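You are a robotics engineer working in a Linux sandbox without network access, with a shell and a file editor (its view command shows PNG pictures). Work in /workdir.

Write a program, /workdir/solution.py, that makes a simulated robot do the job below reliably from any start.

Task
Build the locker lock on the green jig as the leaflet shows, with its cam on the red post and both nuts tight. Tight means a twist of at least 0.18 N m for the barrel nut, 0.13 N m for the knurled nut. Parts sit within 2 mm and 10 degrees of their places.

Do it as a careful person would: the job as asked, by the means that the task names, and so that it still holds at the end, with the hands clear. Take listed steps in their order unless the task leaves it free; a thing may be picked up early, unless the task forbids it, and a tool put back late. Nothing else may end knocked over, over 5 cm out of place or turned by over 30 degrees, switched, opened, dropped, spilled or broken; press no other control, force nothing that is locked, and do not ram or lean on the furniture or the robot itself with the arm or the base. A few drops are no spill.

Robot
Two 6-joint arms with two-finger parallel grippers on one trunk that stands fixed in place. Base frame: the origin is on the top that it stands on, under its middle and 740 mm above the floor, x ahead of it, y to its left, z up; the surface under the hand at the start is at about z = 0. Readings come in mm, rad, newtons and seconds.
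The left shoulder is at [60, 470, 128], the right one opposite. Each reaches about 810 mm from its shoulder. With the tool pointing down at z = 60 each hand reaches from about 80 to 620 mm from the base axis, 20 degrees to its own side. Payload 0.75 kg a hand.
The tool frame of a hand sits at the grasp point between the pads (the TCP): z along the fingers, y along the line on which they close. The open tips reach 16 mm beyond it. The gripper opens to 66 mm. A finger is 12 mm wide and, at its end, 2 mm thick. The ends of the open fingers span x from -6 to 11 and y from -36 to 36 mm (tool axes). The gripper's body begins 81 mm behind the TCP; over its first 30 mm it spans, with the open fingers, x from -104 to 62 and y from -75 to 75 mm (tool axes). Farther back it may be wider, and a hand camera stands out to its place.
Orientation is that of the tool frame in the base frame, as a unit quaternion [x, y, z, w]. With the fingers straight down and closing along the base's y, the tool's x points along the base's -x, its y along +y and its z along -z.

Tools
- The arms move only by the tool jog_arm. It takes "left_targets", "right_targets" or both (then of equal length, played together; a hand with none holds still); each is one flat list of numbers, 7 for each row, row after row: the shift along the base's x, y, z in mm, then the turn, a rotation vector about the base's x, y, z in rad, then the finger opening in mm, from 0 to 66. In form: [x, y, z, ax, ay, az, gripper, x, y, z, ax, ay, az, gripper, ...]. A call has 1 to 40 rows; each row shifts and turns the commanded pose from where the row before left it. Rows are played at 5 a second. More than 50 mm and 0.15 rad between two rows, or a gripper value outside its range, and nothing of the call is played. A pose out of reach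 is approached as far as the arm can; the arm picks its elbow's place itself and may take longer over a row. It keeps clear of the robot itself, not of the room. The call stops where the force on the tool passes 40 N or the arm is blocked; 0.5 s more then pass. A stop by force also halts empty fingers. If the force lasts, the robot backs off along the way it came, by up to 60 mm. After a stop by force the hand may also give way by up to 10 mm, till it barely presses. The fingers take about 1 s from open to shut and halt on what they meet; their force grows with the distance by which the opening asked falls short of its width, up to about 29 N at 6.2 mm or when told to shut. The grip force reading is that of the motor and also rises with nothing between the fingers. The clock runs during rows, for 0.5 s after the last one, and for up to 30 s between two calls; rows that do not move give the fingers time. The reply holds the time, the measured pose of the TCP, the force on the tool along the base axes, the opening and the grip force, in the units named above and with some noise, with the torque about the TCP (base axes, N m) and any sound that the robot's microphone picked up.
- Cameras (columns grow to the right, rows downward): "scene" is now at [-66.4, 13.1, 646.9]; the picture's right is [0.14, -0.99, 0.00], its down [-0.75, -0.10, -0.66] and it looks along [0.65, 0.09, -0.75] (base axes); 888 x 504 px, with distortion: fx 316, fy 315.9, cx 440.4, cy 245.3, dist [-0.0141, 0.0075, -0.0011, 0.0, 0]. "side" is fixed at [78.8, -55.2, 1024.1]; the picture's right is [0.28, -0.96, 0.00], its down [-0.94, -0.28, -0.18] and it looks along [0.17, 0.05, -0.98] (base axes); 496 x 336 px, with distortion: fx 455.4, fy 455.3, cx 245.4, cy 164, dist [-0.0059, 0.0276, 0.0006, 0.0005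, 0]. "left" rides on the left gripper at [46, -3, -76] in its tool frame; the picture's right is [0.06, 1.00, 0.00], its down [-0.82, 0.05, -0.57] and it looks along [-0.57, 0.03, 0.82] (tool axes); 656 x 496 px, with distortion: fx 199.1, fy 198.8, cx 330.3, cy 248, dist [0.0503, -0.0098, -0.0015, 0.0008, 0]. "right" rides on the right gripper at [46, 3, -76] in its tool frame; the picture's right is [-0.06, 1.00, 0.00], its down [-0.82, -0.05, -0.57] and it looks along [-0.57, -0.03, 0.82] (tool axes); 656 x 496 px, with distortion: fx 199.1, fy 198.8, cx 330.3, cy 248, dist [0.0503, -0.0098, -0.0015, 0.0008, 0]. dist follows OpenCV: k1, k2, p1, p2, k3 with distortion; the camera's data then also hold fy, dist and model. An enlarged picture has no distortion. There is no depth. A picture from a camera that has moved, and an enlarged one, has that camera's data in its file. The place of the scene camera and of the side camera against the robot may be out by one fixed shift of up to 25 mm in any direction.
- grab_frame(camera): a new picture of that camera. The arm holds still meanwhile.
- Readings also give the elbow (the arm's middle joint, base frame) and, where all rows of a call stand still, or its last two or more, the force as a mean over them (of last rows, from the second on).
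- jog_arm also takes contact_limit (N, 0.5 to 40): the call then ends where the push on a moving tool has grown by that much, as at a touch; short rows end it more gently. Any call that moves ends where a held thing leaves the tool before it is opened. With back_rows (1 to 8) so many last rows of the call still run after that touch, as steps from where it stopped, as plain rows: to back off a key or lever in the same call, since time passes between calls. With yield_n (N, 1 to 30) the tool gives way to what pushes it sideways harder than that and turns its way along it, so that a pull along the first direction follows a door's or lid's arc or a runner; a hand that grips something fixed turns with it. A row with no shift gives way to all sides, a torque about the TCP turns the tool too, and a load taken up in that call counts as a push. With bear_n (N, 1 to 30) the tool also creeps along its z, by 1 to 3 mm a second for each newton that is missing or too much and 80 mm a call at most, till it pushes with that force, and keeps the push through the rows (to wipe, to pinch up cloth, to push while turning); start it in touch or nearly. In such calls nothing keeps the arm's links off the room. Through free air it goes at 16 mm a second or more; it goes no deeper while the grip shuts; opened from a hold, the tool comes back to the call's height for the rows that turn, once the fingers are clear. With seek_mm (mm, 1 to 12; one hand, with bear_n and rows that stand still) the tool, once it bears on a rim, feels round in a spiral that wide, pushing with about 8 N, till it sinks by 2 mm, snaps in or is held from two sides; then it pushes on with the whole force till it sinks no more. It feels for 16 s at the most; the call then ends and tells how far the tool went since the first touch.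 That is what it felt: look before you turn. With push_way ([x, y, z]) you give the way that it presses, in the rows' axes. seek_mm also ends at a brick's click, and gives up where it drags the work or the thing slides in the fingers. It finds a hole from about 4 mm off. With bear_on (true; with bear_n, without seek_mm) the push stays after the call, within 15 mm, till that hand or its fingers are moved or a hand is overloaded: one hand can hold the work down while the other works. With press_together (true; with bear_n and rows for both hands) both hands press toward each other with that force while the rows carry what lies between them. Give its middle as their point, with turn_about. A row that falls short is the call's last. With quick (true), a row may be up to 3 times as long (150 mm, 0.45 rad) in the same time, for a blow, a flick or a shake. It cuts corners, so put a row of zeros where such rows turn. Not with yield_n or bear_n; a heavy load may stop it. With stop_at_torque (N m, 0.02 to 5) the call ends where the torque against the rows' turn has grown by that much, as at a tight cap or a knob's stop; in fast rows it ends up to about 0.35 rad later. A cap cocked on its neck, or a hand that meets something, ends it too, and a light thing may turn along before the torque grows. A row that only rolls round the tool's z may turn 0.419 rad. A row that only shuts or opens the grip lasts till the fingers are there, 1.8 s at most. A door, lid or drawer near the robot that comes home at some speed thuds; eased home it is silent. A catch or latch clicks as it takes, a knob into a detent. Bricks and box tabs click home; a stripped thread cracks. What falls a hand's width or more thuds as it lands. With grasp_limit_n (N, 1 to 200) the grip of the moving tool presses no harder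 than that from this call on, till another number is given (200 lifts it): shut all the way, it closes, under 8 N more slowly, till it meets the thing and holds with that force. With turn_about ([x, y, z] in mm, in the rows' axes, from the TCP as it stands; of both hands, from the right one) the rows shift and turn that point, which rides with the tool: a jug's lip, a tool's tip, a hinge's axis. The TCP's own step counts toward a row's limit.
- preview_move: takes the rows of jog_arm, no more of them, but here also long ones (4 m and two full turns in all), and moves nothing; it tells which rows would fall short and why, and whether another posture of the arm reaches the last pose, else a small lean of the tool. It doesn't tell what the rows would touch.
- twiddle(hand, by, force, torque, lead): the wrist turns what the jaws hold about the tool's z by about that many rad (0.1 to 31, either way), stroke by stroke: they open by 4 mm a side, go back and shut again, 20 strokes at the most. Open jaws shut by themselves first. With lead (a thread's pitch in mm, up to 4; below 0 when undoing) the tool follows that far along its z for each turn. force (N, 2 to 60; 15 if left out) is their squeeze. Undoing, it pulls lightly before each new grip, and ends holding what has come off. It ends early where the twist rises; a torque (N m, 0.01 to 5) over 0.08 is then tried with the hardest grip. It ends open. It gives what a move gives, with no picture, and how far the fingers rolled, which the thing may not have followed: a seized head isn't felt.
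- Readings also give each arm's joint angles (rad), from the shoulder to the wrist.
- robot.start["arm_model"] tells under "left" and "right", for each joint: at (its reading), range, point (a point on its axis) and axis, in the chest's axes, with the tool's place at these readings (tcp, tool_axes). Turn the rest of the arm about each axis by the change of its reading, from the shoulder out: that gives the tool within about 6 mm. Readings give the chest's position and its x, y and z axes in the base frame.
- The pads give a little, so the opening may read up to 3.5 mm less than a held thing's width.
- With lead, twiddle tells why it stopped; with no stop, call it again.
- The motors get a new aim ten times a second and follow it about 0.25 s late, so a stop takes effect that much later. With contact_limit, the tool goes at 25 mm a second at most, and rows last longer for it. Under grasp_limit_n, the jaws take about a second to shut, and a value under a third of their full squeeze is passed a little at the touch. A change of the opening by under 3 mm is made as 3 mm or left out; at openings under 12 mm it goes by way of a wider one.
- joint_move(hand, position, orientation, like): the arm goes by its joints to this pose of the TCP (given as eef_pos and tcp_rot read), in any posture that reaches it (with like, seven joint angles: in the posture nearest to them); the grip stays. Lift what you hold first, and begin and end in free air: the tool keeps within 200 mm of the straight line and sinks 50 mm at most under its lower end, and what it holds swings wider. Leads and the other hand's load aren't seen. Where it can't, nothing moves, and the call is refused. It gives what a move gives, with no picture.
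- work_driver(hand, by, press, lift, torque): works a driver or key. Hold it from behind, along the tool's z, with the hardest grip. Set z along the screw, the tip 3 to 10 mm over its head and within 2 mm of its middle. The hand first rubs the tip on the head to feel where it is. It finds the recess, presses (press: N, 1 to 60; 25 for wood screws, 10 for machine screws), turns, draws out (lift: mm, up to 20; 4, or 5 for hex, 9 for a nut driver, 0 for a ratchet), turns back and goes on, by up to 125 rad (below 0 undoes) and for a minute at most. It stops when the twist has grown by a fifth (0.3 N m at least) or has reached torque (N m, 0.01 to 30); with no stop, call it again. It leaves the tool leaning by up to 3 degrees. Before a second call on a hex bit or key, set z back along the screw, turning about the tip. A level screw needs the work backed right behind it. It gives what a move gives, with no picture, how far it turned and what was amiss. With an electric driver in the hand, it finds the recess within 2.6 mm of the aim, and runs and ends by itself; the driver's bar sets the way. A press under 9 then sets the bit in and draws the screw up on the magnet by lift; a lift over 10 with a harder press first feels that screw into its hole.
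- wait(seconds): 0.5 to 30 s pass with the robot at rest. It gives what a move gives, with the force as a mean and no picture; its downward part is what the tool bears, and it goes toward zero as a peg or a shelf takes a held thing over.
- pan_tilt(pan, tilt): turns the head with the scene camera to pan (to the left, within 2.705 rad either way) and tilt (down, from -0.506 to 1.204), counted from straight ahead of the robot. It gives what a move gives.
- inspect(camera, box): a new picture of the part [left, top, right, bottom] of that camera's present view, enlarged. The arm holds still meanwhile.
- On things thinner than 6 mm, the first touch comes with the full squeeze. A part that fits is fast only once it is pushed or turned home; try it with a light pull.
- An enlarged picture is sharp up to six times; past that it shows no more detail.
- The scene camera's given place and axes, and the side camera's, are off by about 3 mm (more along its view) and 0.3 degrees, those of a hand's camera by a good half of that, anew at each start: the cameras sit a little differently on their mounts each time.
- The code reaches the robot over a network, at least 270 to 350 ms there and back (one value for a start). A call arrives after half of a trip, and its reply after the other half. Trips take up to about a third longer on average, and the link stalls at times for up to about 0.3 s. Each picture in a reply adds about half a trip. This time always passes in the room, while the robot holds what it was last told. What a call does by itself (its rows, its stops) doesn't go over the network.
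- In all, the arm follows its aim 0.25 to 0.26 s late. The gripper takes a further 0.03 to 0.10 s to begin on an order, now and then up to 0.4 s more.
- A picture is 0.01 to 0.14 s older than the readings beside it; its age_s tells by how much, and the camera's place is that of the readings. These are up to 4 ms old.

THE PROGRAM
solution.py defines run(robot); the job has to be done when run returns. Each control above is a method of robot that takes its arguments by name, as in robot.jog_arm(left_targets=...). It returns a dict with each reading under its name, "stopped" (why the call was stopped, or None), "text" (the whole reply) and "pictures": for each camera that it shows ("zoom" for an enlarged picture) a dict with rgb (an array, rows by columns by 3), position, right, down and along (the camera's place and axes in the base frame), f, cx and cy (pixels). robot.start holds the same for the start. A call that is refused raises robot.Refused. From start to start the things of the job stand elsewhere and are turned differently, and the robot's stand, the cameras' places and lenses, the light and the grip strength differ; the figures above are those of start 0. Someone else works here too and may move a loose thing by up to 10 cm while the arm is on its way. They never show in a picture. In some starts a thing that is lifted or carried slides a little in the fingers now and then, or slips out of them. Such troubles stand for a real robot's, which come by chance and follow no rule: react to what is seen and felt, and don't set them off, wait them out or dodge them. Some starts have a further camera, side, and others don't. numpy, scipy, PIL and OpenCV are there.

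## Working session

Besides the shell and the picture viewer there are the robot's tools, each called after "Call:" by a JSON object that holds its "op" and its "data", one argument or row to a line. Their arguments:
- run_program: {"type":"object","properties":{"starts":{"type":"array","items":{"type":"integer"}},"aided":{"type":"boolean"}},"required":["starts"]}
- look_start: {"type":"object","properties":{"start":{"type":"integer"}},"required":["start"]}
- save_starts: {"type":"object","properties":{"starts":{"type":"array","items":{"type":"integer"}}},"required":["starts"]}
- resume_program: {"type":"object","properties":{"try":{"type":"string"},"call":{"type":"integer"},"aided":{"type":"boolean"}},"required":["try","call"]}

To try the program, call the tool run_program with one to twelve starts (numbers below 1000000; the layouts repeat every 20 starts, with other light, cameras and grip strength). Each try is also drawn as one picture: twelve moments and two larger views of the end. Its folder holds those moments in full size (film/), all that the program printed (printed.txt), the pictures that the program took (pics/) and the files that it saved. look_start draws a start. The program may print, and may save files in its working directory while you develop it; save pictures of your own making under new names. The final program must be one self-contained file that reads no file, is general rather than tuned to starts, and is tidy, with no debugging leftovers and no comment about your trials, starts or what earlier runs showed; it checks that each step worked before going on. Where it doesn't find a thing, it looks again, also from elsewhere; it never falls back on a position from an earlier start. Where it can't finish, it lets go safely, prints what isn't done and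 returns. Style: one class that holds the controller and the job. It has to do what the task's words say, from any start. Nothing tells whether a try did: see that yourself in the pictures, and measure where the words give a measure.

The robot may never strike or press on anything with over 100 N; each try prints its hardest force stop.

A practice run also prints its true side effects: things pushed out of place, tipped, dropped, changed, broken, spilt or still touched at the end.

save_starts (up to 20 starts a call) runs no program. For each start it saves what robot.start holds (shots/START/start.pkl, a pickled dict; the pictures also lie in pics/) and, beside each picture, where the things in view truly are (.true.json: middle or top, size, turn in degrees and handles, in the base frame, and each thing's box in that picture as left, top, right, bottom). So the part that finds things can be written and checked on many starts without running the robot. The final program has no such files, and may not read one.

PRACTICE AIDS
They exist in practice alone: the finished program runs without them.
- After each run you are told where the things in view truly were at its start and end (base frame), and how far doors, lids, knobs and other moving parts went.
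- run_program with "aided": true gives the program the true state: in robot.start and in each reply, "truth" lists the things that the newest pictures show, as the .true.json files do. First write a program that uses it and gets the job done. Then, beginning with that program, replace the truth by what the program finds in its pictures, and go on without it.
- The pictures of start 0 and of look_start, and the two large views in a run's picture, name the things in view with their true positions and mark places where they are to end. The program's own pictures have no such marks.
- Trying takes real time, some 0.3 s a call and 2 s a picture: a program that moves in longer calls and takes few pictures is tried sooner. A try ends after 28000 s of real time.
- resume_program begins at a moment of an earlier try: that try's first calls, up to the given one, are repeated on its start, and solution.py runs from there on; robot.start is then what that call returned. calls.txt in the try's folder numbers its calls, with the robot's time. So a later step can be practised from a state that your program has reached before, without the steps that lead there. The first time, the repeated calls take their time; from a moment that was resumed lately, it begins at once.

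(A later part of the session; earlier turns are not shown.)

```bash
cd /workdir; cat src/a_geom.py src/b_models.py
```

```text
"""Builds the locker lock on its jig.

Every thing is known by a model of stacked prisms and is located by fitting the model's edges to
enlarged pictures. The scene camera finds the parts; the hand cameras guide picking and fitting.
Lengths are in mm, angles in rad, and a pose is a 4 x 4 matrix.
"""
from itertools import product
from types import SimpleNamespace as Record

import cv2
import numpy as np
from scipy.optimize import least_squares
from scipy.spatial.transform import Rotation

DEG = np.pi / 180
UP = np.array([0.0, 0.0, 1.0])


# ---------------------------------------------------------------- poses

def pose(place=(0, 0, 0), turn=(0, 0, 0)):
    result = np.eye(4)
    result[:3, :3] = cv2.Rodrigues(np.array(turn, float))[0]
    result[:3, 3] = place
    return result


def spin(angle):
    return pose(turn=(0, 0, angle))


def rise(height):
    return pose((0, 0, height))


def inv(frame):
    result = np.eye(4)
    result[:3, :3] = frame[:3, :3].T
    result[:3, 3] = -frame[:3, 3] @ frame[:3, :3]
    return result


def apply(frame, points):
    return np.asarray(points, float) @ frame[:3, :3].T + frame[:3, 3]


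def moved(frame, step):
    """The frame shifted by step[:3] and turned about its own origin by step[3:]."""
    result = pose(frame[:3, 3] + step[:3], step[3:])
    result[:3, :3] = result[:3, :3] @ frame[:3, :3]
    return result


def gap(start, end):
    """The step that moves one frame onto another."""
    turn = Rotation.from_matrix(end[:3, :3] @ start[:3, :3].T).as_rotvec()
    return np.concatenate([end[:3, 3] - start[:3, 3], turn])


def norm(vectors):
    return np.linalg.norm(vectors, axis=-1)


def unit(vectors):
    return vectors / np.maximum(norm(vectors), 1e-9)[..., None]


def wrap(angle, period=2 * np.pi):
    return (angle + period / 2) % period - period / 2


def yaw_of(frame):
    return np.arctan2(frame[1, 0] - frame[0, 1], frame[0, 0] + frame[1, 1])


def tilt_of(frame):
    return np.arccos(np.clip(frame[2, 2], -1, 1))


def heading(angle):
    return np.stack([np.cos(angle), np.sin(angle), 0 * np.asarray(angle)], -1)


def around(point, radius, count=8):
    return np.asarray(point) + radius * heading(np.arange(count) * 2 * np.pi / count)


# ---------------------------------------------------------------- shapes

def outline(radius=np.inf, flats=(), at=(0, 0), corner=0.0):
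    """A convex outline: a disc cut by flats (direction, distance), with corners rounded so much."""
    flats = np.array(flats, float).reshape(-1, 2)
    at = np.array([*at, 0.0])
    normals = heading(flats[:, 0])
    return Record(radius=radius, at=at, corner=corner, normals=normals, limits=flats[:, 1] + normals @ at)


def oblong(length, width, at=(0, 0), corner=0.0):
    return outline(flats=[(k * np.pi / 2, (width if k % 2 else length) / 2) for k in range(4)], at=at, corner=corner)


def hexagon(across, at=(0, 0), turn=0.0):
    return outline(flats=[(turn + k * np.pi / 3, across / 2) for k in range(6)], at=at)


def double_d(radius, across):
    return outline(radius, [(np.pi / 2, across / 2), (-np.pi / 2, across / 2)])


def prism(low, high, shape, holes=(), chamfer=0.0, bevel=0.0, trust=1.0):
    """An upright solid. A chamfer cuts its top edge, a bevel rounds all; trust weighs its outer edges."""
    return Record(low=low, high=high, shape=shape, holes=holes, chamfer=chamfer, bevel=bevel, trust=trust,
                  normals=np.vstack([shape.normals, UP, -UP]), limits=np.r_[shape.limits, high - chamfer, -low])


def beyond(shape, points):
    """How far the points lie outside an outline, seen from above."""
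    result = norm((points - shape.at)[..., :2]) - shape.radius
    if len(shape.limits):
        result = np.maximum(result, (points @ shape.normals.T - shape.limits).max(-1))
    return result


def trace(shape, step):
    """Points along an outline with their outward normals, and its sharp corners."""
    points, normals, corners = [], [], []
    if np.isfinite(shape.radius):
        count = max(16, 4 * int(np.pi * shape.radius / step / 2))
        out = heading((np.arange(count) + 0.5) * 2 * np.pi / count)
        out = out[beyond(shape, shape.at + shape.radius * out) < 1e-6]
        points.append(shape.at + shape.radius * out)
        normals.append(out)
    depths = shape.limits - shape.normals @ shape.at
    for out, depth in zip(shape.normals, depths):
        along = np.cross(UP, out)
        ahead = shape.normals @ along > 1e-6
        ends = (depths - depth * shape.normals @ out)[ahead] / (shape.normals @ along)[ahead]
        half = min([np.sqrt(shape.radius ** 2 - depth ** 2), *ends])
        count = max(2, int(2 * (half - shape.corner) / step + 0.37))
        places = ((np.arange(count) + 0.5) / count * 2 - 1) * (half - shape.corner)
        points.append(shape.at + depth * out + places[:, None] * along)
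        normals.append(np.tile(out, (count, 1)))
        if not shape.corner and not np.isfinite(shape.radius):
            corners.append(shape.at + depth * out + half * along)
    return np.vstack(points), np.vstack(normals), corners


def body(step, *prisms):
    """A model: its prisms, and points along their level edges with the normals of both faces."""
    rows = []

    def ring(points, height, walls, face, solid, trust, rounded=False):
        same = np.ones((len(points), 1))
        centres = points + height * UP - solid.bevel * (walls + face * UP)
        rows.append(np.hstack([centres, walls, same * [face, solid.bevel, rounded or solid.bevel > 0, trust]]))

    for solid in prisms:
        points, walls, solid.corners = trace(solid.shape, step)
        ring(points, solid.low, walls, -1, solid, solid.trust)
        ring(points - solid.chamfer * walls, solid.high, walls, 1, solid, solid.trust)
        if solid.chamfer:
            ring(points, solid.high - solid.chamfer, walls, 1, solid, solid.trust, rounded=True)
        for hole in solid.holes:
            points, walls, _ = trace(hole, step)
            ring(points, solid.low, -walls, -1, solid, 1.0)
            ring(points, solid.high, -walls, 1, solid, 1.0)
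    rows = np.vstack(rows)
    keep = rows[:, 9] > 0
    for solid in prisms:
        flush = np.where(rows[:, 6] > 0, solid.high, solid.low) == rows[:, 2]
        inside = beyond(solid.shape, rows[:, :3] + 0.05 * rows[:, 3:6]) < -solid.chamfer
        for hole in solid.holes:
            inside &= beyond(hole, rows[:, :3] + 0.05 * rows[:, 3:6]) > 0
            keep &= ~((np.where(rows[:, 6] > 0, solid.low, solid.high) == rows[:, 2])
                      & (np.abs(beyond(hole, rows[:, :3])) < 0.01))
        keep &= ~(flush & inside)
    rows = rows[keep]
    return Record(prisms=prisms, step=step, points=rows[:, :3], walls=rows[:, 3:6], faces=rows[:, 6],
                  bevels=rows[:, 7], rounded=rows[:, 8] > 0, trust=rows[:, 9],
                  height=max(solid.high for solid in prisms))


def crossing(shape, normals, limits, points, rays, grow):
    """Where the rays enter and leave a convex solid, as shares of their lengths."""
    enter, leave = np.zeros(len(points)), np.ones(len(points))
    if len(limits):
        speed = rays @ normals.T + 1e-12
        at = (limits + grow - points @ normals.T) / speed
        enter = np.maximum(enter, np.where(speed < 0, at, 0).max(1))
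        leave = np.minimum(leave, np.where(speed > 0, at, 1).min(1))
    if np.isfinite(shape.radius):
        start, flat = (points - shape.at)[:, :2], rays[:, :2]
        square = (flat ** 2).sum(1) + 1e-12
        middle = -(start * flat).sum(1) / square
        half = np.sqrt(np.maximum(middle ** 2 - ((start ** 2).sum(1) - (shape.radius + grow) ** 2) / square, 0))
        enter, leave = np.maximum(enter, middle - half), np.minimum(leave, middle + half)
    return enter, leave


def hidden(model, points, eye, grow):
    """Which points the model, grown by so much, hides from the eye."""
    result = np.zeros(len(points), bool)
    rays = eye - points
    for solid in model.prisms:
        enter, leave = crossing(solid.shape, solid.normals, solid.limits, points, rays, grow - 0.5 * solid.bevel)
        hit = leave > enter
        for hole in solid.holes:
            first, last = crossing(hole, hole.normals, hole.limits, points, rays, -grow)
            hit &= (enter < first) | (leave > last)
        result |= hit
    return result


def edges(model, eye):
    """The model's edges that the eye sees: points, directions and weights. One without prisms is all wire."""
    if not model.prisms:
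        return model.points, model.directions, np.ones(len(model.points))
    sight = unit(eye - model.points)
    along = np.cross(UP, model.walls)
    faces = model.faces[:, None] * UP
    wall_seen, face_seen = (sight * model.walls).sum(1), (sight * faces).sum(1)
    out = unit(np.cross(along, sight))
    out *= np.sign((out * (model.walls + faces)).sum(1))[:, None]
    keep = np.where(model.rounded, wall_seen * face_seen < 0, (wall_seen > 0) | (face_seen > 0))
    points, directions = [(model.points + model.bevels[:, None] * out)[keep]], [along[keep]]
    weights = [model.trust[keep]]
    for solid in model.prisms:
        shape, feet = solid.shape, np.reshape(solid.corners, (-1, 3))
        count = int((solid.high - solid.chamfer - solid.low) / model.step / 2 + 0.37)
        if not solid.trust or not count:
            continue
        to_eye = (eye - shape.at)[:2]
        if norm(to_eye) > shape.radius:
            sides = np.arctan2(to_eye[1], to_eye[0]) + np.array([-1, 1]) * np.arccos(shape.radius / norm(to_eye))
            feet = shape.at + shape.radius * heading(sides)
            feet = feet[beyond(shape, feet) < 1e-6]
        elif solid.bevel and len(feet):
            signs = np.sign(feet - shape.at)
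            facing = (eye - feet) * signs
            out = unit(np.cross(UP, eye - feet))
            out *= np.sign((out * signs).sum(1))[:, None]
            feet = (feet + solid.bevel * (out - signs))[facing[:, 0] * facing[:, 1] < 0]
        heights = solid.low + (np.arange(count) + 0.5) / count * (solid.high - solid.chamfer - solid.low)
        points.append((feet[:, None] + heights[:, None] * UP).reshape(-1, 3))
        directions.append(np.tile(UP, (len(points[-1]), 1)))
        weights.append(np.full(len(points[-1]), solid.trust))
    points, directions, weights = np.vstack(points), np.vstack(directions), np.concatenate(weights)
    seen = ~hidden(model, points, eye, -0.03)
    return points[seen], directions[seen], weights[seen]


# ---------------------------------------------------------------- things

# The jig's origin lies on the table under its pedestal, with x toward the red post.
JIG = body(
    2.0,
    prism(0, 8, oblong(104, 136, (10, 0)), bevel=1.8),
    prism(-30, 7.9, oblong(100, 132, (10, 0)), trust=0),
    prism(8, 50.3, oblong(9.76, 13.71, (50, 0))),
    prism(8, 27.9, outline(12.77)),
    prism(27.9, 37, oblong(7.76, 2.4)),
    *[prism(8, 11.9, hexagon(8.8, (x, y), np.pi / 2), chamfer=0.4) for x in (-31, 51) for y in (-56, 56)],
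    *[prism(8, 33.6, oblong(27.6, 13.8, (0, y))) for y in (-46, 46)],
    *[prism(33.6, 40.9, outline(2.96, at=(0, y)), bevel=0.01) for y in (-46, 46)],
    *[prism(42.89, 42.9, outline(1.78, at=(0, y))) for y in (-46, 46)])

# A part's origin is the middle of its underside, with its axes as it sits on the jig.
PLUG = body(
    0.5,
    prism(0, 3, outline(10.5)),
    prism(3, 18.9, outline(8), bevel=0.01),
    prism(3, 20.89, outline(7.23), trust=0),
    prism(20.89, 20.9, outline(7.23)),
    prism(20.9, 25.7, oblong(8.13, 8.13)),
    prism(25.7, 35.2, outline(2.94), chamfer=0.95))
BARREL = body(
    0.6,
    prism(0, 2.7, outline(14.5), [outline(8.19)]),
    prism(2.7, 14.45, double_d(10.96, 19.6), [outline(8.19)]),
    prism(14.45, 16.9, outline(10), [outline(8.19)]),
    prism(-0.4, 0, outline(13.8), [outline(8.19)]))
PLATE = body(1.2, prism(0, 2.5, oblong(44, 110, corner=5),
                        [double_d(11.22, 20.18), outline(3.26, at=(0, 46)), outline(3.26, at=(0, -46))], trust=0.45))
WASHER = body(0.7, prism(0, 2, outline(16), [outline(11.4)]))
NUT = body(0.7, prism(0, 7, hexagon(27), [outline(11.16)]))
DRIVE = body(0.6, prism(0, 2.1, outline(10.5), [oblong(8.52, 8.52)]))
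CAM = body(
    0.8,
    prism(0, 3.2, outline(10.5), [oblong(8.52, 8.52)]),
    prism(0, 3.2, oblong(50.8, 19.07, (30.4, 0), 4), trust=0.45))
KNURL = body(0.6, prism(0, 8.9, outline(10.9), [outline(3.1)]))

BOARD = body(3.0, prism(0, 10, oblong(110, 170)), prism(-30, 9.9, oblong(109, 169), trust=0))
# The leaflet's origin is the middle of its lower edge, with x up the sheet.
LEAFLET = body(6.0, prism(-1, 0, oblong(297, 420, (148.5, 0))), prism(-90, -2, oblong(297, 420, (148.5, 0)), trust=0))
LEAFLET_LEAN = pose(turn=(0, -62 * DEG, 0))
BLOCK = body(50.0, prism(-400, 0, oblong(2000, 2000)))

# The robot's own stand, in its base frame: the camera's mast and the feet of the arms.
STAND = [(body(8.0, solid), frame) for solid, frame in (
    (prism(0, 25, outline(53)), pose()),
    (prism(0, 55, oblong(68, 68)), pose()),
    (prism(0, 400, outline(23)), pose((0, 0, 30), (0, -0.26, 0))),
    *[(solid, pose((60, y, 0))) for y in (-470, 470) for solid in (
        prism(0, 22, outline(103)), prism(0, 150, outline(66)), prism(0, 70, oblong(150, 110, (-130, 0))))])]


def make_part(name, model, period, tilts=(14, 28, 43, 60, 80), **facts):
    """A part with what is known of it.

    period: the turn after which it looks the same, 0 if it is round. tilts: those at which it may rest.
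    jaws: the turns of the jaws against it that meet its flats. flips: either side may be up.
    stand: how high its stand holds it over its board. pitch, torque: a nut's thread and the least twist
    at which it is tight, in N m. play: how far a nut drags its thread round in
    the jig before it gets tight, if that can be turned back. seat: the height of its underside in the lock.
    entry: the height at which it can first catch. past: the height under which it has found its way.
    width, pinch, reach: how wide it is gripped, at which of its points, and with which of the tool's.
    tint: its colour, see tints().
    """
    middle = (model.points.min(0) + model.points.max(0)) / 2
    size = norm(model.points - middle).max()
    level = [spin(turn) for turn in np.arange(0, max(period * DEG - 0.01, 0.01), min(15 * DEG, 5.5 / size))]
    askew = [pose(turn=lean) @ turn for tilt in np.multiply(tilts, DEG)
             for lean in around((0, 0, 0), tilt, 4 * int(4.5 * np.sin(tilt) + 1))
             for turn in level[::max(1, len(level) // 2)]]
    facts = dict(jaws=None, flips=True, stand=0.0, pitch=0.0, play=0.0) | facts
    return Record(name=name, model=model, period=period * DEG, middle=middle, size=size, level=level,
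                  askew=askew, flip=pose((0, 0, model.height), (np.pi, 0, 0)),
                  points=model.points[::len(model.points) // 90], **facts)


# In the leaflet's order.
PARTS = (
    make_part("plug", PLUG, 90, tilts=(25, 52, 75, 99, 120), flips=False, seat=27.6, entry=39, past=31,
              width=16, pinch=(0, 0, 12), reach=(3.3, 0, 11), tint=(-0.4, 0.47)),
    make_part("barrel", BARREL, 180, tilts=(18, 36, 60, 85, 106, 130, 155, 180), jaws=(0, 180), flips=False, seat=30.9, entry=49,
              past=34, width=19.6, pinch=(0, 0, 10), reach=(3.3, 0, 11), tint=(0.0, 0.04)),
    make_part("door plate", PLATE, 180, jaws=(90, 270), stand=10, seat=33.7, entry=47.8, past=37.5,
              width=44, pinch=(0, 0, 1.2), reach=(3.3, 0, 12.5), tint=(-0.44, 0.49)),
    make_part("large washer", WASHER, 0, stand=9, seat=36.1, entry=47.8, past=44,
              width=32, pinch=(0, 0, 1), reach=(3.3, 0, 13), tint=(-0.04, 0.15)),
    make_part("barrel nut", NUT, 60, tilts=(20, 42, 66, 90), jaws=range(30, 360, 60), pitch=1.5, torque=0.18, seat=38.4,
              entry=47.8, past=47.5, width=27, pinch=(0, 0, 4), reach=(0, 0, 13.5), tint=(0.14, -0.5)),
    make_part("drive washer", DRIVE, 90, stand=9, seat=48.4, entry=53.6, past=52.3,
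              width=21, pinch=(0, 0, 1), reach=(3.3, 0, 13), tint=(0.48, -0.29)),
    make_part("cam", CAM, 360, jaws=(0, 180), stand=9, seat=50.4, entry=53.6, past=52.2,
              width=19.1, pinch=(14, 0, 1.6), reach=(3.3, 0, 12.5), tint=(-0.08, 0.17)),
    make_part("knurled nut", KNURL, 0, tilts=(15, 35, 62, 90), pitch=1.0, torque=0.13, play=0.09, seat=53.5,
              entry=63.1, past=61, width=21.8, pinch=(0, 0, 5), reach=(0, 0, 13.5), tint=(0.14, -0.55)))


def convex(*planes):
    """A model of one convex solid. Each plane is given by its outward normal and one of its points."""
    planes = np.array(planes, float)
    normals = unit(planes[:, 0])
    solid = Record(shape=outline(), holes=(), bevel=0, normals=normals, limits=(normals * planes[:, 1]).sum(1))
    return Record(prisms=[solid], halo=0.7)


def wires(lines):
    """A model of straight edges, each given by its two ends."""
    return Record(prisms=(), points=np.vstack([np.linspace(*line, 12) for line in lines]),
                  directions=np.repeat([unit(end - start) for start, end in lines], 12, 0))


def lattice(*spans):
    return np.stack(np.meshgrid(*(np.linspace(low, high, int((high - low) / 22) + 2) for low, high in spans)),
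                    -1).reshape(-1, 3)


# The gripper, in the tool frame.
DOWN = pose(turn=(0, np.pi, 0))
FINGERS = {side: convex(((0, -side, -0.06), (0, 0, 16)), ((0, side, 0.39), (0, 1.5 * side, 16)),
                        ((1, 0, 0.28), (8.2, 0, 16)), ((-1, 0, 0.39), (-1.7, 0, 16)), ((0, 0, 1), (0, 0, 16)))
           for side in (-1, 1)}
FINGER_POINTS = np.array([(x, y, 16 - back) for back in (*np.arange(0, 45, 2.5), 47, 56, 66)
                          for x in np.linspace(-1.7 - 0.39 * back, 8.2 + 0.3 * back, 5)
                          for y in (0.06 * back, 1.5 + 0.39 * back)])
# The edges of the open fingers' ends that the hand camera sees against the background.
FINGERTIPS = wires([np.multiply(line, (1, side, 1)) for side in (-1, 1) for line in (
    ((-0.5, 32.93, 16), (7.5, 32.96, 16)), ((8.75, 34.63, 15), (11.83, 36.11, 4)),
    ((-1.88, 33.04, 15), (-6.17, 34.3, 4)))])
HAND_POINTS = np.vstack([lattice((-20, 20), (-75, 75), (-100, -76)), lattice((42, 62), (-7, 7), (-88, -74)),
                         lattice((-100, -60), (-22, 22), (-104, -90)), lattice((-113, -99), (-22, 22), (-135, -116)),
                         lattice((-38, 32), (-30, 30), (-140, -126)), lattice((-35, 35), (-35, 35), (-225, -211))])


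def finger_points(*openings):
    one = np.vstack([FINGER_POINTS + (0, opening / 2, 0) for opening in openings])
    return np.vstack([one, one * (1, -1, 1)])


def make_grip(part, turn, pitch=0.0):
    """The part's pose in the tool frame, with the jaws turned about its axis and the tool pitched off it."""
    corner = np.clip(6 * pitch, -3, 3)
    return pose(np.add(part.reach, (corner, 0, 0)), (0, pitch, 0)) @ inv(DOWN) @ spin(-turn) @ inv(pose(part.pinch))


def distance(things, points):
    """How far each point lies outside the nearest of the things, which are (model, pose)."""
    result = np.full(points.shape[:-1], np.inf)
    for model, frame in things:
        local = apply(inv(frame), points)
        for solid in model.prisms:
            outside = np.maximum((local @ solid.normals.T - solid.limits).max(-1),
                                 norm((local - solid.shape.at)[..., :2]) - solid.shape.radius)
            result = np.minimum(result, outside)
    return result
```

```bash
cd /workdir; cat src/c_vision.py src/d_arm.py
```

```text
# ---------------------------------------------------------------- pictures

def grain_of(image):
    steps = norm(image[::3, 2::3] - image[::3, :-2:3])
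    return max(float(np.quantile(np.r_[steps[steps > 0], 0], 0.4)), 0.8)


def make_view(picture):
    """A picture with its camera, smoothed a little."""
    frame = np.eye(4)
    axes = np.array([picture["right"], picture["down"], picture["along"]]).T
    frame[:3, :3] = Rotation.from_matrix(axes).as_matrix()
    frame[:3, 3] = picture["position"]
    image = cv2.GaussianBlur(np.asarray(picture["rgb"], np.float32), (0, 0), 0.7)
    return Record(image=image, frame=frame, f=picture["f"], centre=np.array([picture["cx"], picture["cy"]]),
                  size=np.array(image.shape[1::-1]), grain=grain_of(image), maps={})


def project(view, points):
    local = apply(inv(view.frame), points)
    return view.centre + view.f * local[..., :2] / np.maximum(local[..., 2:], 1.0)


def ray(view, pixels):
    flat = (np.asarray(pixels, float) - view.centre) / view.f
    return np.concatenate([flat, np.ones_like(flat[..., :1])], -1) @ view.frame[:3, :3].T


def on_level(view, pixels, height):
    """Where the pixels' rays meet a level plane."""
    rays, eye = ray(view, pixels), view.frame[:3, 3]
    return eye + rays * (height - eye[2]) / rays[..., 2:]


def colours(view, pixels):
    grid = np.asarray(pixels, np.float32)
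    flat = cv2.remap(view.image, grid.reshape(len(grid), -1, 2), None, cv2.INTER_LINEAR,
                     borderMode=cv2.BORDER_REPLICATE)
    return flat.reshape(*grid.shape[:-1], 3)


def sketch(view, model, frame, screens=(), margin=3):
    """The model's edges as the view shows them. Screens are (model, pose) that may stand in front."""
    eye = view.frame[:3, 3]
    local, directions, weights = edges(model, apply(inv(frame), eye))
    points = apply(frame, local)
    pixels = project(view, points)
    keep = ((pixels > margin) & (pixels < view.size - 1 - margin)).all(1)
    for screen, place in screens:
        back = inv(place)
        keep &= ~hidden(screen, apply(back, points), apply(back, eye), getattr(screen, "halo", -0.3))
    along = project(view, points + 0.01 * directions @ frame[:3, :3].T) - pixels
    across = unit(along)[:, ::-1] * [1, -1]
    return Record(local=local[keep], points=points[keep], pixels=pixels[keep], across=across[keep],
                  weights=weights[keep], share=weights[keep].sum() / max(weights.sum(), 1e-9))


def edge_candidates(view, drawn, reach, most=4):
    """Offsets and strengths (0 to 1) of the sharp picture edges that run beside each drawn point."""
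    offsets = np.arange(-reach - 5, reach + 6)
    along = drawn.across[:, ::-1] * [1, -1]
    grid = (drawn.pixels[:, None, None] + offsets[:, None, None] * drawn.across[:, None, None]
            + np.array([-2.4, -1.2, 0, 1.2, 2.4])[:, None] * along[:, None, None])
    patch = colours(view, grid)
    profile = patch.mean(2)
    slope = norm(profile[:, 2:] - profile[:, :-2])
    askew = norm(patch[:, 5:-5, 4] - patch[:, 5:-5, 0]) / 2.4
    middle, before, after = slope[:, 4:-4], slope[:, 3:-5], slope[:, 5:-3]
    sharp = np.maximum(middle - np.maximum(np.minimum(slope[:, :-8], slope[:, 8:]), 1.5 * askew), 0)
    sharp = np.where((middle > before) & (middle >= after), sharp, 0) / view.grain
    places = offsets[5:-5] + 0.5 * (after - before) / np.maximum(2 * middle - before - after, 1e-6)
    best = np.argsort(-sharp, axis=1)[:, :most]
    sharp = np.take_along_axis(sharp, best, 1)
    places = np.clip(np.take_along_axis(places, best, 1), -reach - 1, reach + 1)
    return places, 0.7 * sharp ** 2 / (sharp ** 2 + 2.0) + 0.3 * sharp / (sharp + 8.0)


def pixel_rates(view, drawn, origin):
    """How fast each drawn point crosses its edge as the model moves and turns about the origin."""
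    local = apply(inv(view.frame), drawn.points)
    depth = local[:, 2:]
    inward = -(drawn.across * local[:, :2]).sum(1, keepdims=True) / depth
    shift = (view.f / depth * np.hstack([drawn.across, inward])) @ view.frame[:3, :3].T
    return np.hstack([shift, np.cross(drawn.points - origin, shift)])


def fit(view, model, frame, spread, screens=(), reaches=(8, 3, 2), least=0.3):
    """Moves the model onto the picture's edges.

    spread tells how far off the pose may be, along and about each axis. The result holds the pose and a
    score: the share of the edges in view that were found. It is cut if under the least share is in view,
    or if the edges of some direction are mostly missing.
    """
    anchor, prior = frame, np.diag(1 / np.square(spread))
    for reach in reaches:
        drawn = sketch(view, model, frame, screens)
        if len(drawn.points) < 12:
            return Record(pose=frame, score=0.0)
        places, strengths = edge_candidates(view, drawn, reach)
        rates = pixel_rates(view, drawn, frame[:3, 3])
        pull, step = prior @ gap(frame, anchor), np.zeros(6)
        for width in np.geomspace(0.5 * reach, max(0.6, 0.12 * reach), 8):
            likely = strengths * np.exp(-0.5 * ((places - (rates @ step)[:, None]) / width) ** 2)
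            shares = likely / (0.15 + likely.sum(1, keepdims=True)) * strengths * drawn.weights[:, None]
            shares /= (1.0 + width) ** 2
            firmness = rates.T * shares.sum(1) @ rates + prior
            step = np.linalg.solve(firmness, rates.T @ (shares * places).sum(1) + pull)
        frame = moved(frame, step)
    found = (strengths * np.exp(-0.5 * (places - (rates @ step)[:, None]) ** 2)).max(1)
    score = np.average(found, weights=drawn.weights)
    facing = drawn.weights * (heading(np.arange(12) * np.pi / 12)[:, :2] @ drawn.across.T) ** 2
    weakest = ((facing @ found + score) / (facing.sum(1) + 1)).min()
    return Record(pose=frame, score=min(score, 1.4 * weakest) * min(1, drawn.share / least))


def edge_maps(view, shrink):
    """For eight directions, how near a sharp edge is to each pixel of the shrunken picture."""
    if shrink not in view.maps:
        small = cv2.resize(view.image, None, fx=1 / shrink, fy=1 / shrink, interpolation=cv2.INTER_AREA)
        small = small - cv2.GaussianBlur(small, (0, 0), 2.0) * 0.8
        dx, dy = cv2.Sobel(small, -1, 1, 0, scale=0.25), cv2.Sobel(small, -1, 0, 1, scale=0.25)
        xx, yy, xy = (dx * dx).sum(2), (dy * dy).sum(2), (dx * dy).sum(2)
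        power, angle = np.hypot(xx - yy, 2 * xy), 0.5 * np.arctan2(2 * xy, xx - yy)
        columns, rows = np.meshgrid(*(np.arange(n, dtype=np.float32) for n in power.shape[::-1]))
        crest = np.ones(power.shape, bool)
        for side in (-1.2, 1.2):
            beside = cv2.remap(power, columns + side * np.cos(angle), rows + side * np.sin(angle), cv2.INTER_LINEAR)
            crest &= power >= beside
        sharp = np.sqrt(power) / view.grain
        strength = crest * (0.7 * sharp ** 2 / (sharp ** 2 + 6.0) + 0.3 * sharp / (sharp + 12.0))
        maps = [strength * np.maximum(np.cos(2 * (angle - k * np.pi / 8)), 0) ** 2 for k in range(8)]
        view.maps[shrink] = [cv2.GaussianBlur(cv2.dilate(m, np.ones((3, 3))), (0, 0), 0.8) for m in maps]
    return view.maps[shrink]


def slide(view, model, frame, radius, screens=(), shrink=2, most=2):
    """The best (score, pose) that come of sliding the model across the view by up to radius mm."""
    drawn = sketch(view, model, frame, screens, margin=-40)
    if len(drawn.points) < 12:
        return []
    maps = edge_maps(view, shrink)
    middle = drawn.points.mean(0)
    depth = apply(inv(view.frame), middle)[2]
    span = int(radius * view.f / depth / shrink) + 1
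    every = max(1, len(drawn.points) // 110)
    cells = np.round((drawn.pixels[::every] + 0.5) / shrink - 0.5).astype(int) - span
    kinds = np.round(np.arctan2(drawn.across[::every, 1], drawn.across[::every, 0]) * 8 / np.pi).astype(int) % 8
    weights = (drawn.weights[::every] / drawn.weights[::every].sum()).tolist()
    side = 2 * span + 1
    total = np.zeros((side, side), np.float32)
    for (left, top), kind, weight in zip(cells.tolist(), kinds, weights):
        piece = maps[kind][max(top, 0):max(top + side, 0), max(left, 0):max(left + side, 0)]
        row, column = max(-top, 0), max(-left, 0)
        if piece.size:
            total[row:row + piece.shape[0], column:column + piece.shape[1]] += weight * piece
    results = []
    for _ in range(most):
        _, score, _, cell = cv2.minMaxLoc(total)
        cv2.circle(total, cell, 4, 0, -1)
        shift = view.frame[:3, :2] @ (np.array(cell) - span) * shrink * depth / view.f
        results.append((score, pose(shift) @ frame))
    return results


def best(fits):
    return max(fits, key=lambda found: found.score)


def search(view, model, guesses, radius, spread, screens=(), shrink=2, tries=4, least=0.3, judge=lambda frame: 1.0):
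    """The best fit that starts from any of the guessed poses, each slid by up to radius mm.

    judge tells how likely a pose is (0 to 1), whatever the picture shows.
    """
    starts = [start for guess in guesses for start in slide(view, model, guess, radius, screens, shrink)]
    starts = sorted(starts, key=lambda start: -start[0])[:12 * tries]
    starts = sorted(starts, key=lambda start: -start[0] * judge(start[1]))[:tries]
    fits = [fit(view, model, frame, spread, screens, (4 * shrink, 4, 2), least) for _, frame in starts]
    return best([Record(pose=guesses[0], score=0.0)]
                + [Record(pose=found.pose, score=found.score * judge(found.pose)) for found in fits])


def recognise(view, part, place, radius, screens, heights=(0,), unsure=6.0):
    """The best fit of the part near the place, level or not. Its height is unsure by so many mm."""
    def judge(frame):
        """Doubts a pose that is sunk into other things, mostly hidden, or that shows a flat part as a mere line."""
        drawn = sketch(view, part.model, frame, screens)
        variety = np.linalg.eigvalsh(drawn.across.T * drawn.weights @ drawn.across)[0] / (drawn.weights.sum() + 1)
        flat = part.model.height < 5
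        sunk = max(-distance(screens, apply(frame, part.points)).min() - 3, 0)
        return np.sqrt(np.clip((drawn.share / 0.7, variety / 0.22 if flat else 1), 0, 1).prod()) / (1 + (sunk / 6) ** 2)

    def attempt(attitudes, rises, lean, shrink):
        guesses = [pose(apply(place - attitude, part.middle) + up * UP) @ attitude
                   for attitude in attitudes for up in rises]
        spread = (9, 9, unsure, lean, lean, 0.15)
        found = search(view, part.model, guesses, radius, spread, screens, shrink, 4 * shrink, judge=judge)
        found = best(fit(view, part.model, found.pose @ turn, spread, screens, (5, 3, 2)) for turn in part.level[:12])
        return Record(pose=found.pose, score=found.score * judge(found.pose))

    result = attempt(part.level, heights, 0.003, 2)
    if result.score < 0.8:
        askew = attempt([place] + [result.pose @ attitude for attitude in part.askew],
                        heights if part.size > 25 else (0,), 0.15, 3)
        result = askew if askew.score > result.score + 0.05 and tilt_of(askew.pose) > 0.06 else result
    if part.flips and result.pose[:3, 2] @ (place[:3, 2] + 0.8 * UP) < 0:
        result.pose = result.pose @ part.flip
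    return result


def top_view(views, low, high):
    """Pictures from one eye, redrawn as if it looked straight down, with a pixel for each mm of table."""
    eye, size = views[0].frame[:3, 3], np.subtract(high, low).astype(int)
    top = Record(image=np.zeros((*size[::-1], 3), np.float32), frame=pose(eye, (np.pi, 0, 0)), f=eye[2],
                 centre=np.array([eye[0] - low[0], high[1] - eye[1]]), size=size, maps={})
    ground = on_level(top, np.stack(np.meshgrid(*map(np.arange, size)), -1), 0)
    for view in views:
        pixels = project(view, ground)
        inside = ((pixels >= 0) & (pixels <= view.size - 1)).all(-1)
        top.image[inside] = colours(view, pixels)[inside]
    top.seen, top.grain = top.image.any(-1), grain_of(top.image)
    top.table = np.median(tints(top.image[top.seen], 0), 0)
    return top


def tints(image, table):
    """Colours apart from their brightness: the logarithms of red and blue over green, less the table's.

    The lack of red in a deep blue counts only so far, as it changes with the glare.
    """
    logs = np.log(image + 6)
    return np.maximum(logs[..., ::2] - logs[..., 1:2] - table, (-0.6, -np.inf))


def likeness(seen, tint):
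    """How like the tint (0 to 1) the seen ones are, allowing for paler and deeper shades."""
    tint = np.array(tint)
    nearest = np.clip(seen @ tint / (tint @ tint), 0.5, 1.5)[..., None] * tint
    return np.exp(-0.5 * (norm(seen - nearest) / (0.06 + 0.08 * norm(tint))) ** 2)


def tint_match(view, part, place, table):
    """How like the part's tint (0 to 1) a good share of the view is where the rim of its first prism would be."""
    solid, *rest = part.model.prisms
    points, walls, _ = trace(solid.shape, 1.0)
    spots = points - 1.2 * walls + solid.high / 2 * UP
    seen = ~hidden(Record(prisms=rest), spots, apply(inv(place), view.frame[:3, 3]), 0)
    like = likeness(tints(colours(view, project(view, apply(place, spots))), table), part.tint)
    return np.quantile(np.r_[like[seen], 0], 0.7)


def open_ground(top, covers, grounds):
    """Where the top view shows neither a thing that covers the table nor an edge of one that parts lie on."""
    mask = cv2.erode(top.seen.astype(np.uint8), np.ones((7, 7)))
    for model, frame in covers:
        hull = cv2.convexHull(project(top, apply(frame, model.points)).clip(-9000, 9000).astype(np.int32))
        cv2.fillConvexPoly(mask, hull, 0)
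        cv2.polylines(mask, [hull], True, 0, 7)
    for model, frame in grounds:
        for pixel in sketch(top, model, frame).pixels.round().astype(int).tolist():
            cv2.circle(mask, pixel, 4, 0, -1)
    return mask


def peaks(promise, count, apart):
    """The pixels of the highest peaks with their heights."""
    for _ in range(count):
        _, height, _, pixel = cv2.minMaxLoc(promise)
        cv2.circle(promise, pixel, apart, 0, -1)
        yield pixel, height


def promise_of(top, tint, mask):
    """How much each place looks like a small thing of the tint: edges of all directions beside that colour."""
    logs = np.log(top.image + 30)
    dx, dy = cv2.Sobel(logs, -1, 1, 0, scale=0.25), cv2.Sobel(logs, -1, 0, 1, scale=0.25)
    power = (dx * dx + dy * dy).sum(2)
    like = likeness(tints(cv2.GaussianBlur(top.image, (0, 0), 0.8), top.table), tint).astype(np.float32)
    weight = mask * cv2.dilate(cv2.blur(like, (2, 2)), np.ones((3, 3))) * power / (power + 0.03) ** 2
    xx, yy, xy = (cv2.GaussianBlur(weight * (a * b).sum(2), (0, 0), 9) for a, b in ((dx, dx), (dy, dy), (dx, dy)))
    return xx + yy - np.hypot(xx - yy, 2 * xy)


# ---------------------------------------------------------------- arms

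JOINTS = [0, 1, 3, 4, 5, 6]
WAIST, SHOULDER, ELBOW, FOREARM, WRIST, ROLL = range(6)
# How far the command must run ahead of each joint before its friction lets it move.
FRICTION = np.array([2.4, 18.3, 8.5, 5.5, 4.5, 3.5]) / 1000


def make_chain(start, hand):
    """The arm's joints as the robot describes them."""
    model, chest = start["arm_model"][hand], np.array(start["chest position"])
    turn = Rotation.from_matrix(np.transpose(model["tool_axes"])).as_rotvec()
    return Record(zero=np.array(model["at"])[JOINTS], limits=np.array(model["range"])[JOINTS],
                  points=np.array(model["point"])[JOINTS] + chest, axes=unit(np.array(model["axis"])[JOINTS]),
                  tool=pose(model["tcp"] + chest, turn))


def forward(chain, joints, tip=np.eye(4)):
    """The pose of a frame that rides with the tool, and how fast each joint moves it."""
    frame, points, axes = np.eye(4), [], []
    for point, axis, angle in zip(chain.points, chain.axes, joints - chain.zero):
        points.append(apply(frame, point))
        axes.append(frame[:3, :3] @ axis)
        turn = pose(turn=axis * angle)
        turn[:3, 3] = point - turn[:3, :3] @ point
        frame = frame @ turn
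    frame = frame @ chain.tool @ tip
    return frame, np.hstack([np.cross(axes, frame[:3, 3] - points), axes]).T


def inverse(chain, target, joints):
    """The joint angles near the given ones that put the tool at the target, or as near as they can."""
    for _ in range(25):
        frame, rates = forward(chain, joints)
        step = np.linalg.lstsq(rates, gap(frame, target), rcond=1e-5)[0]
        joints = joints + step / max(1, np.abs(step).max() / 0.4)
        if np.abs(step).max() < 1e-4:
            break
    return joints
```

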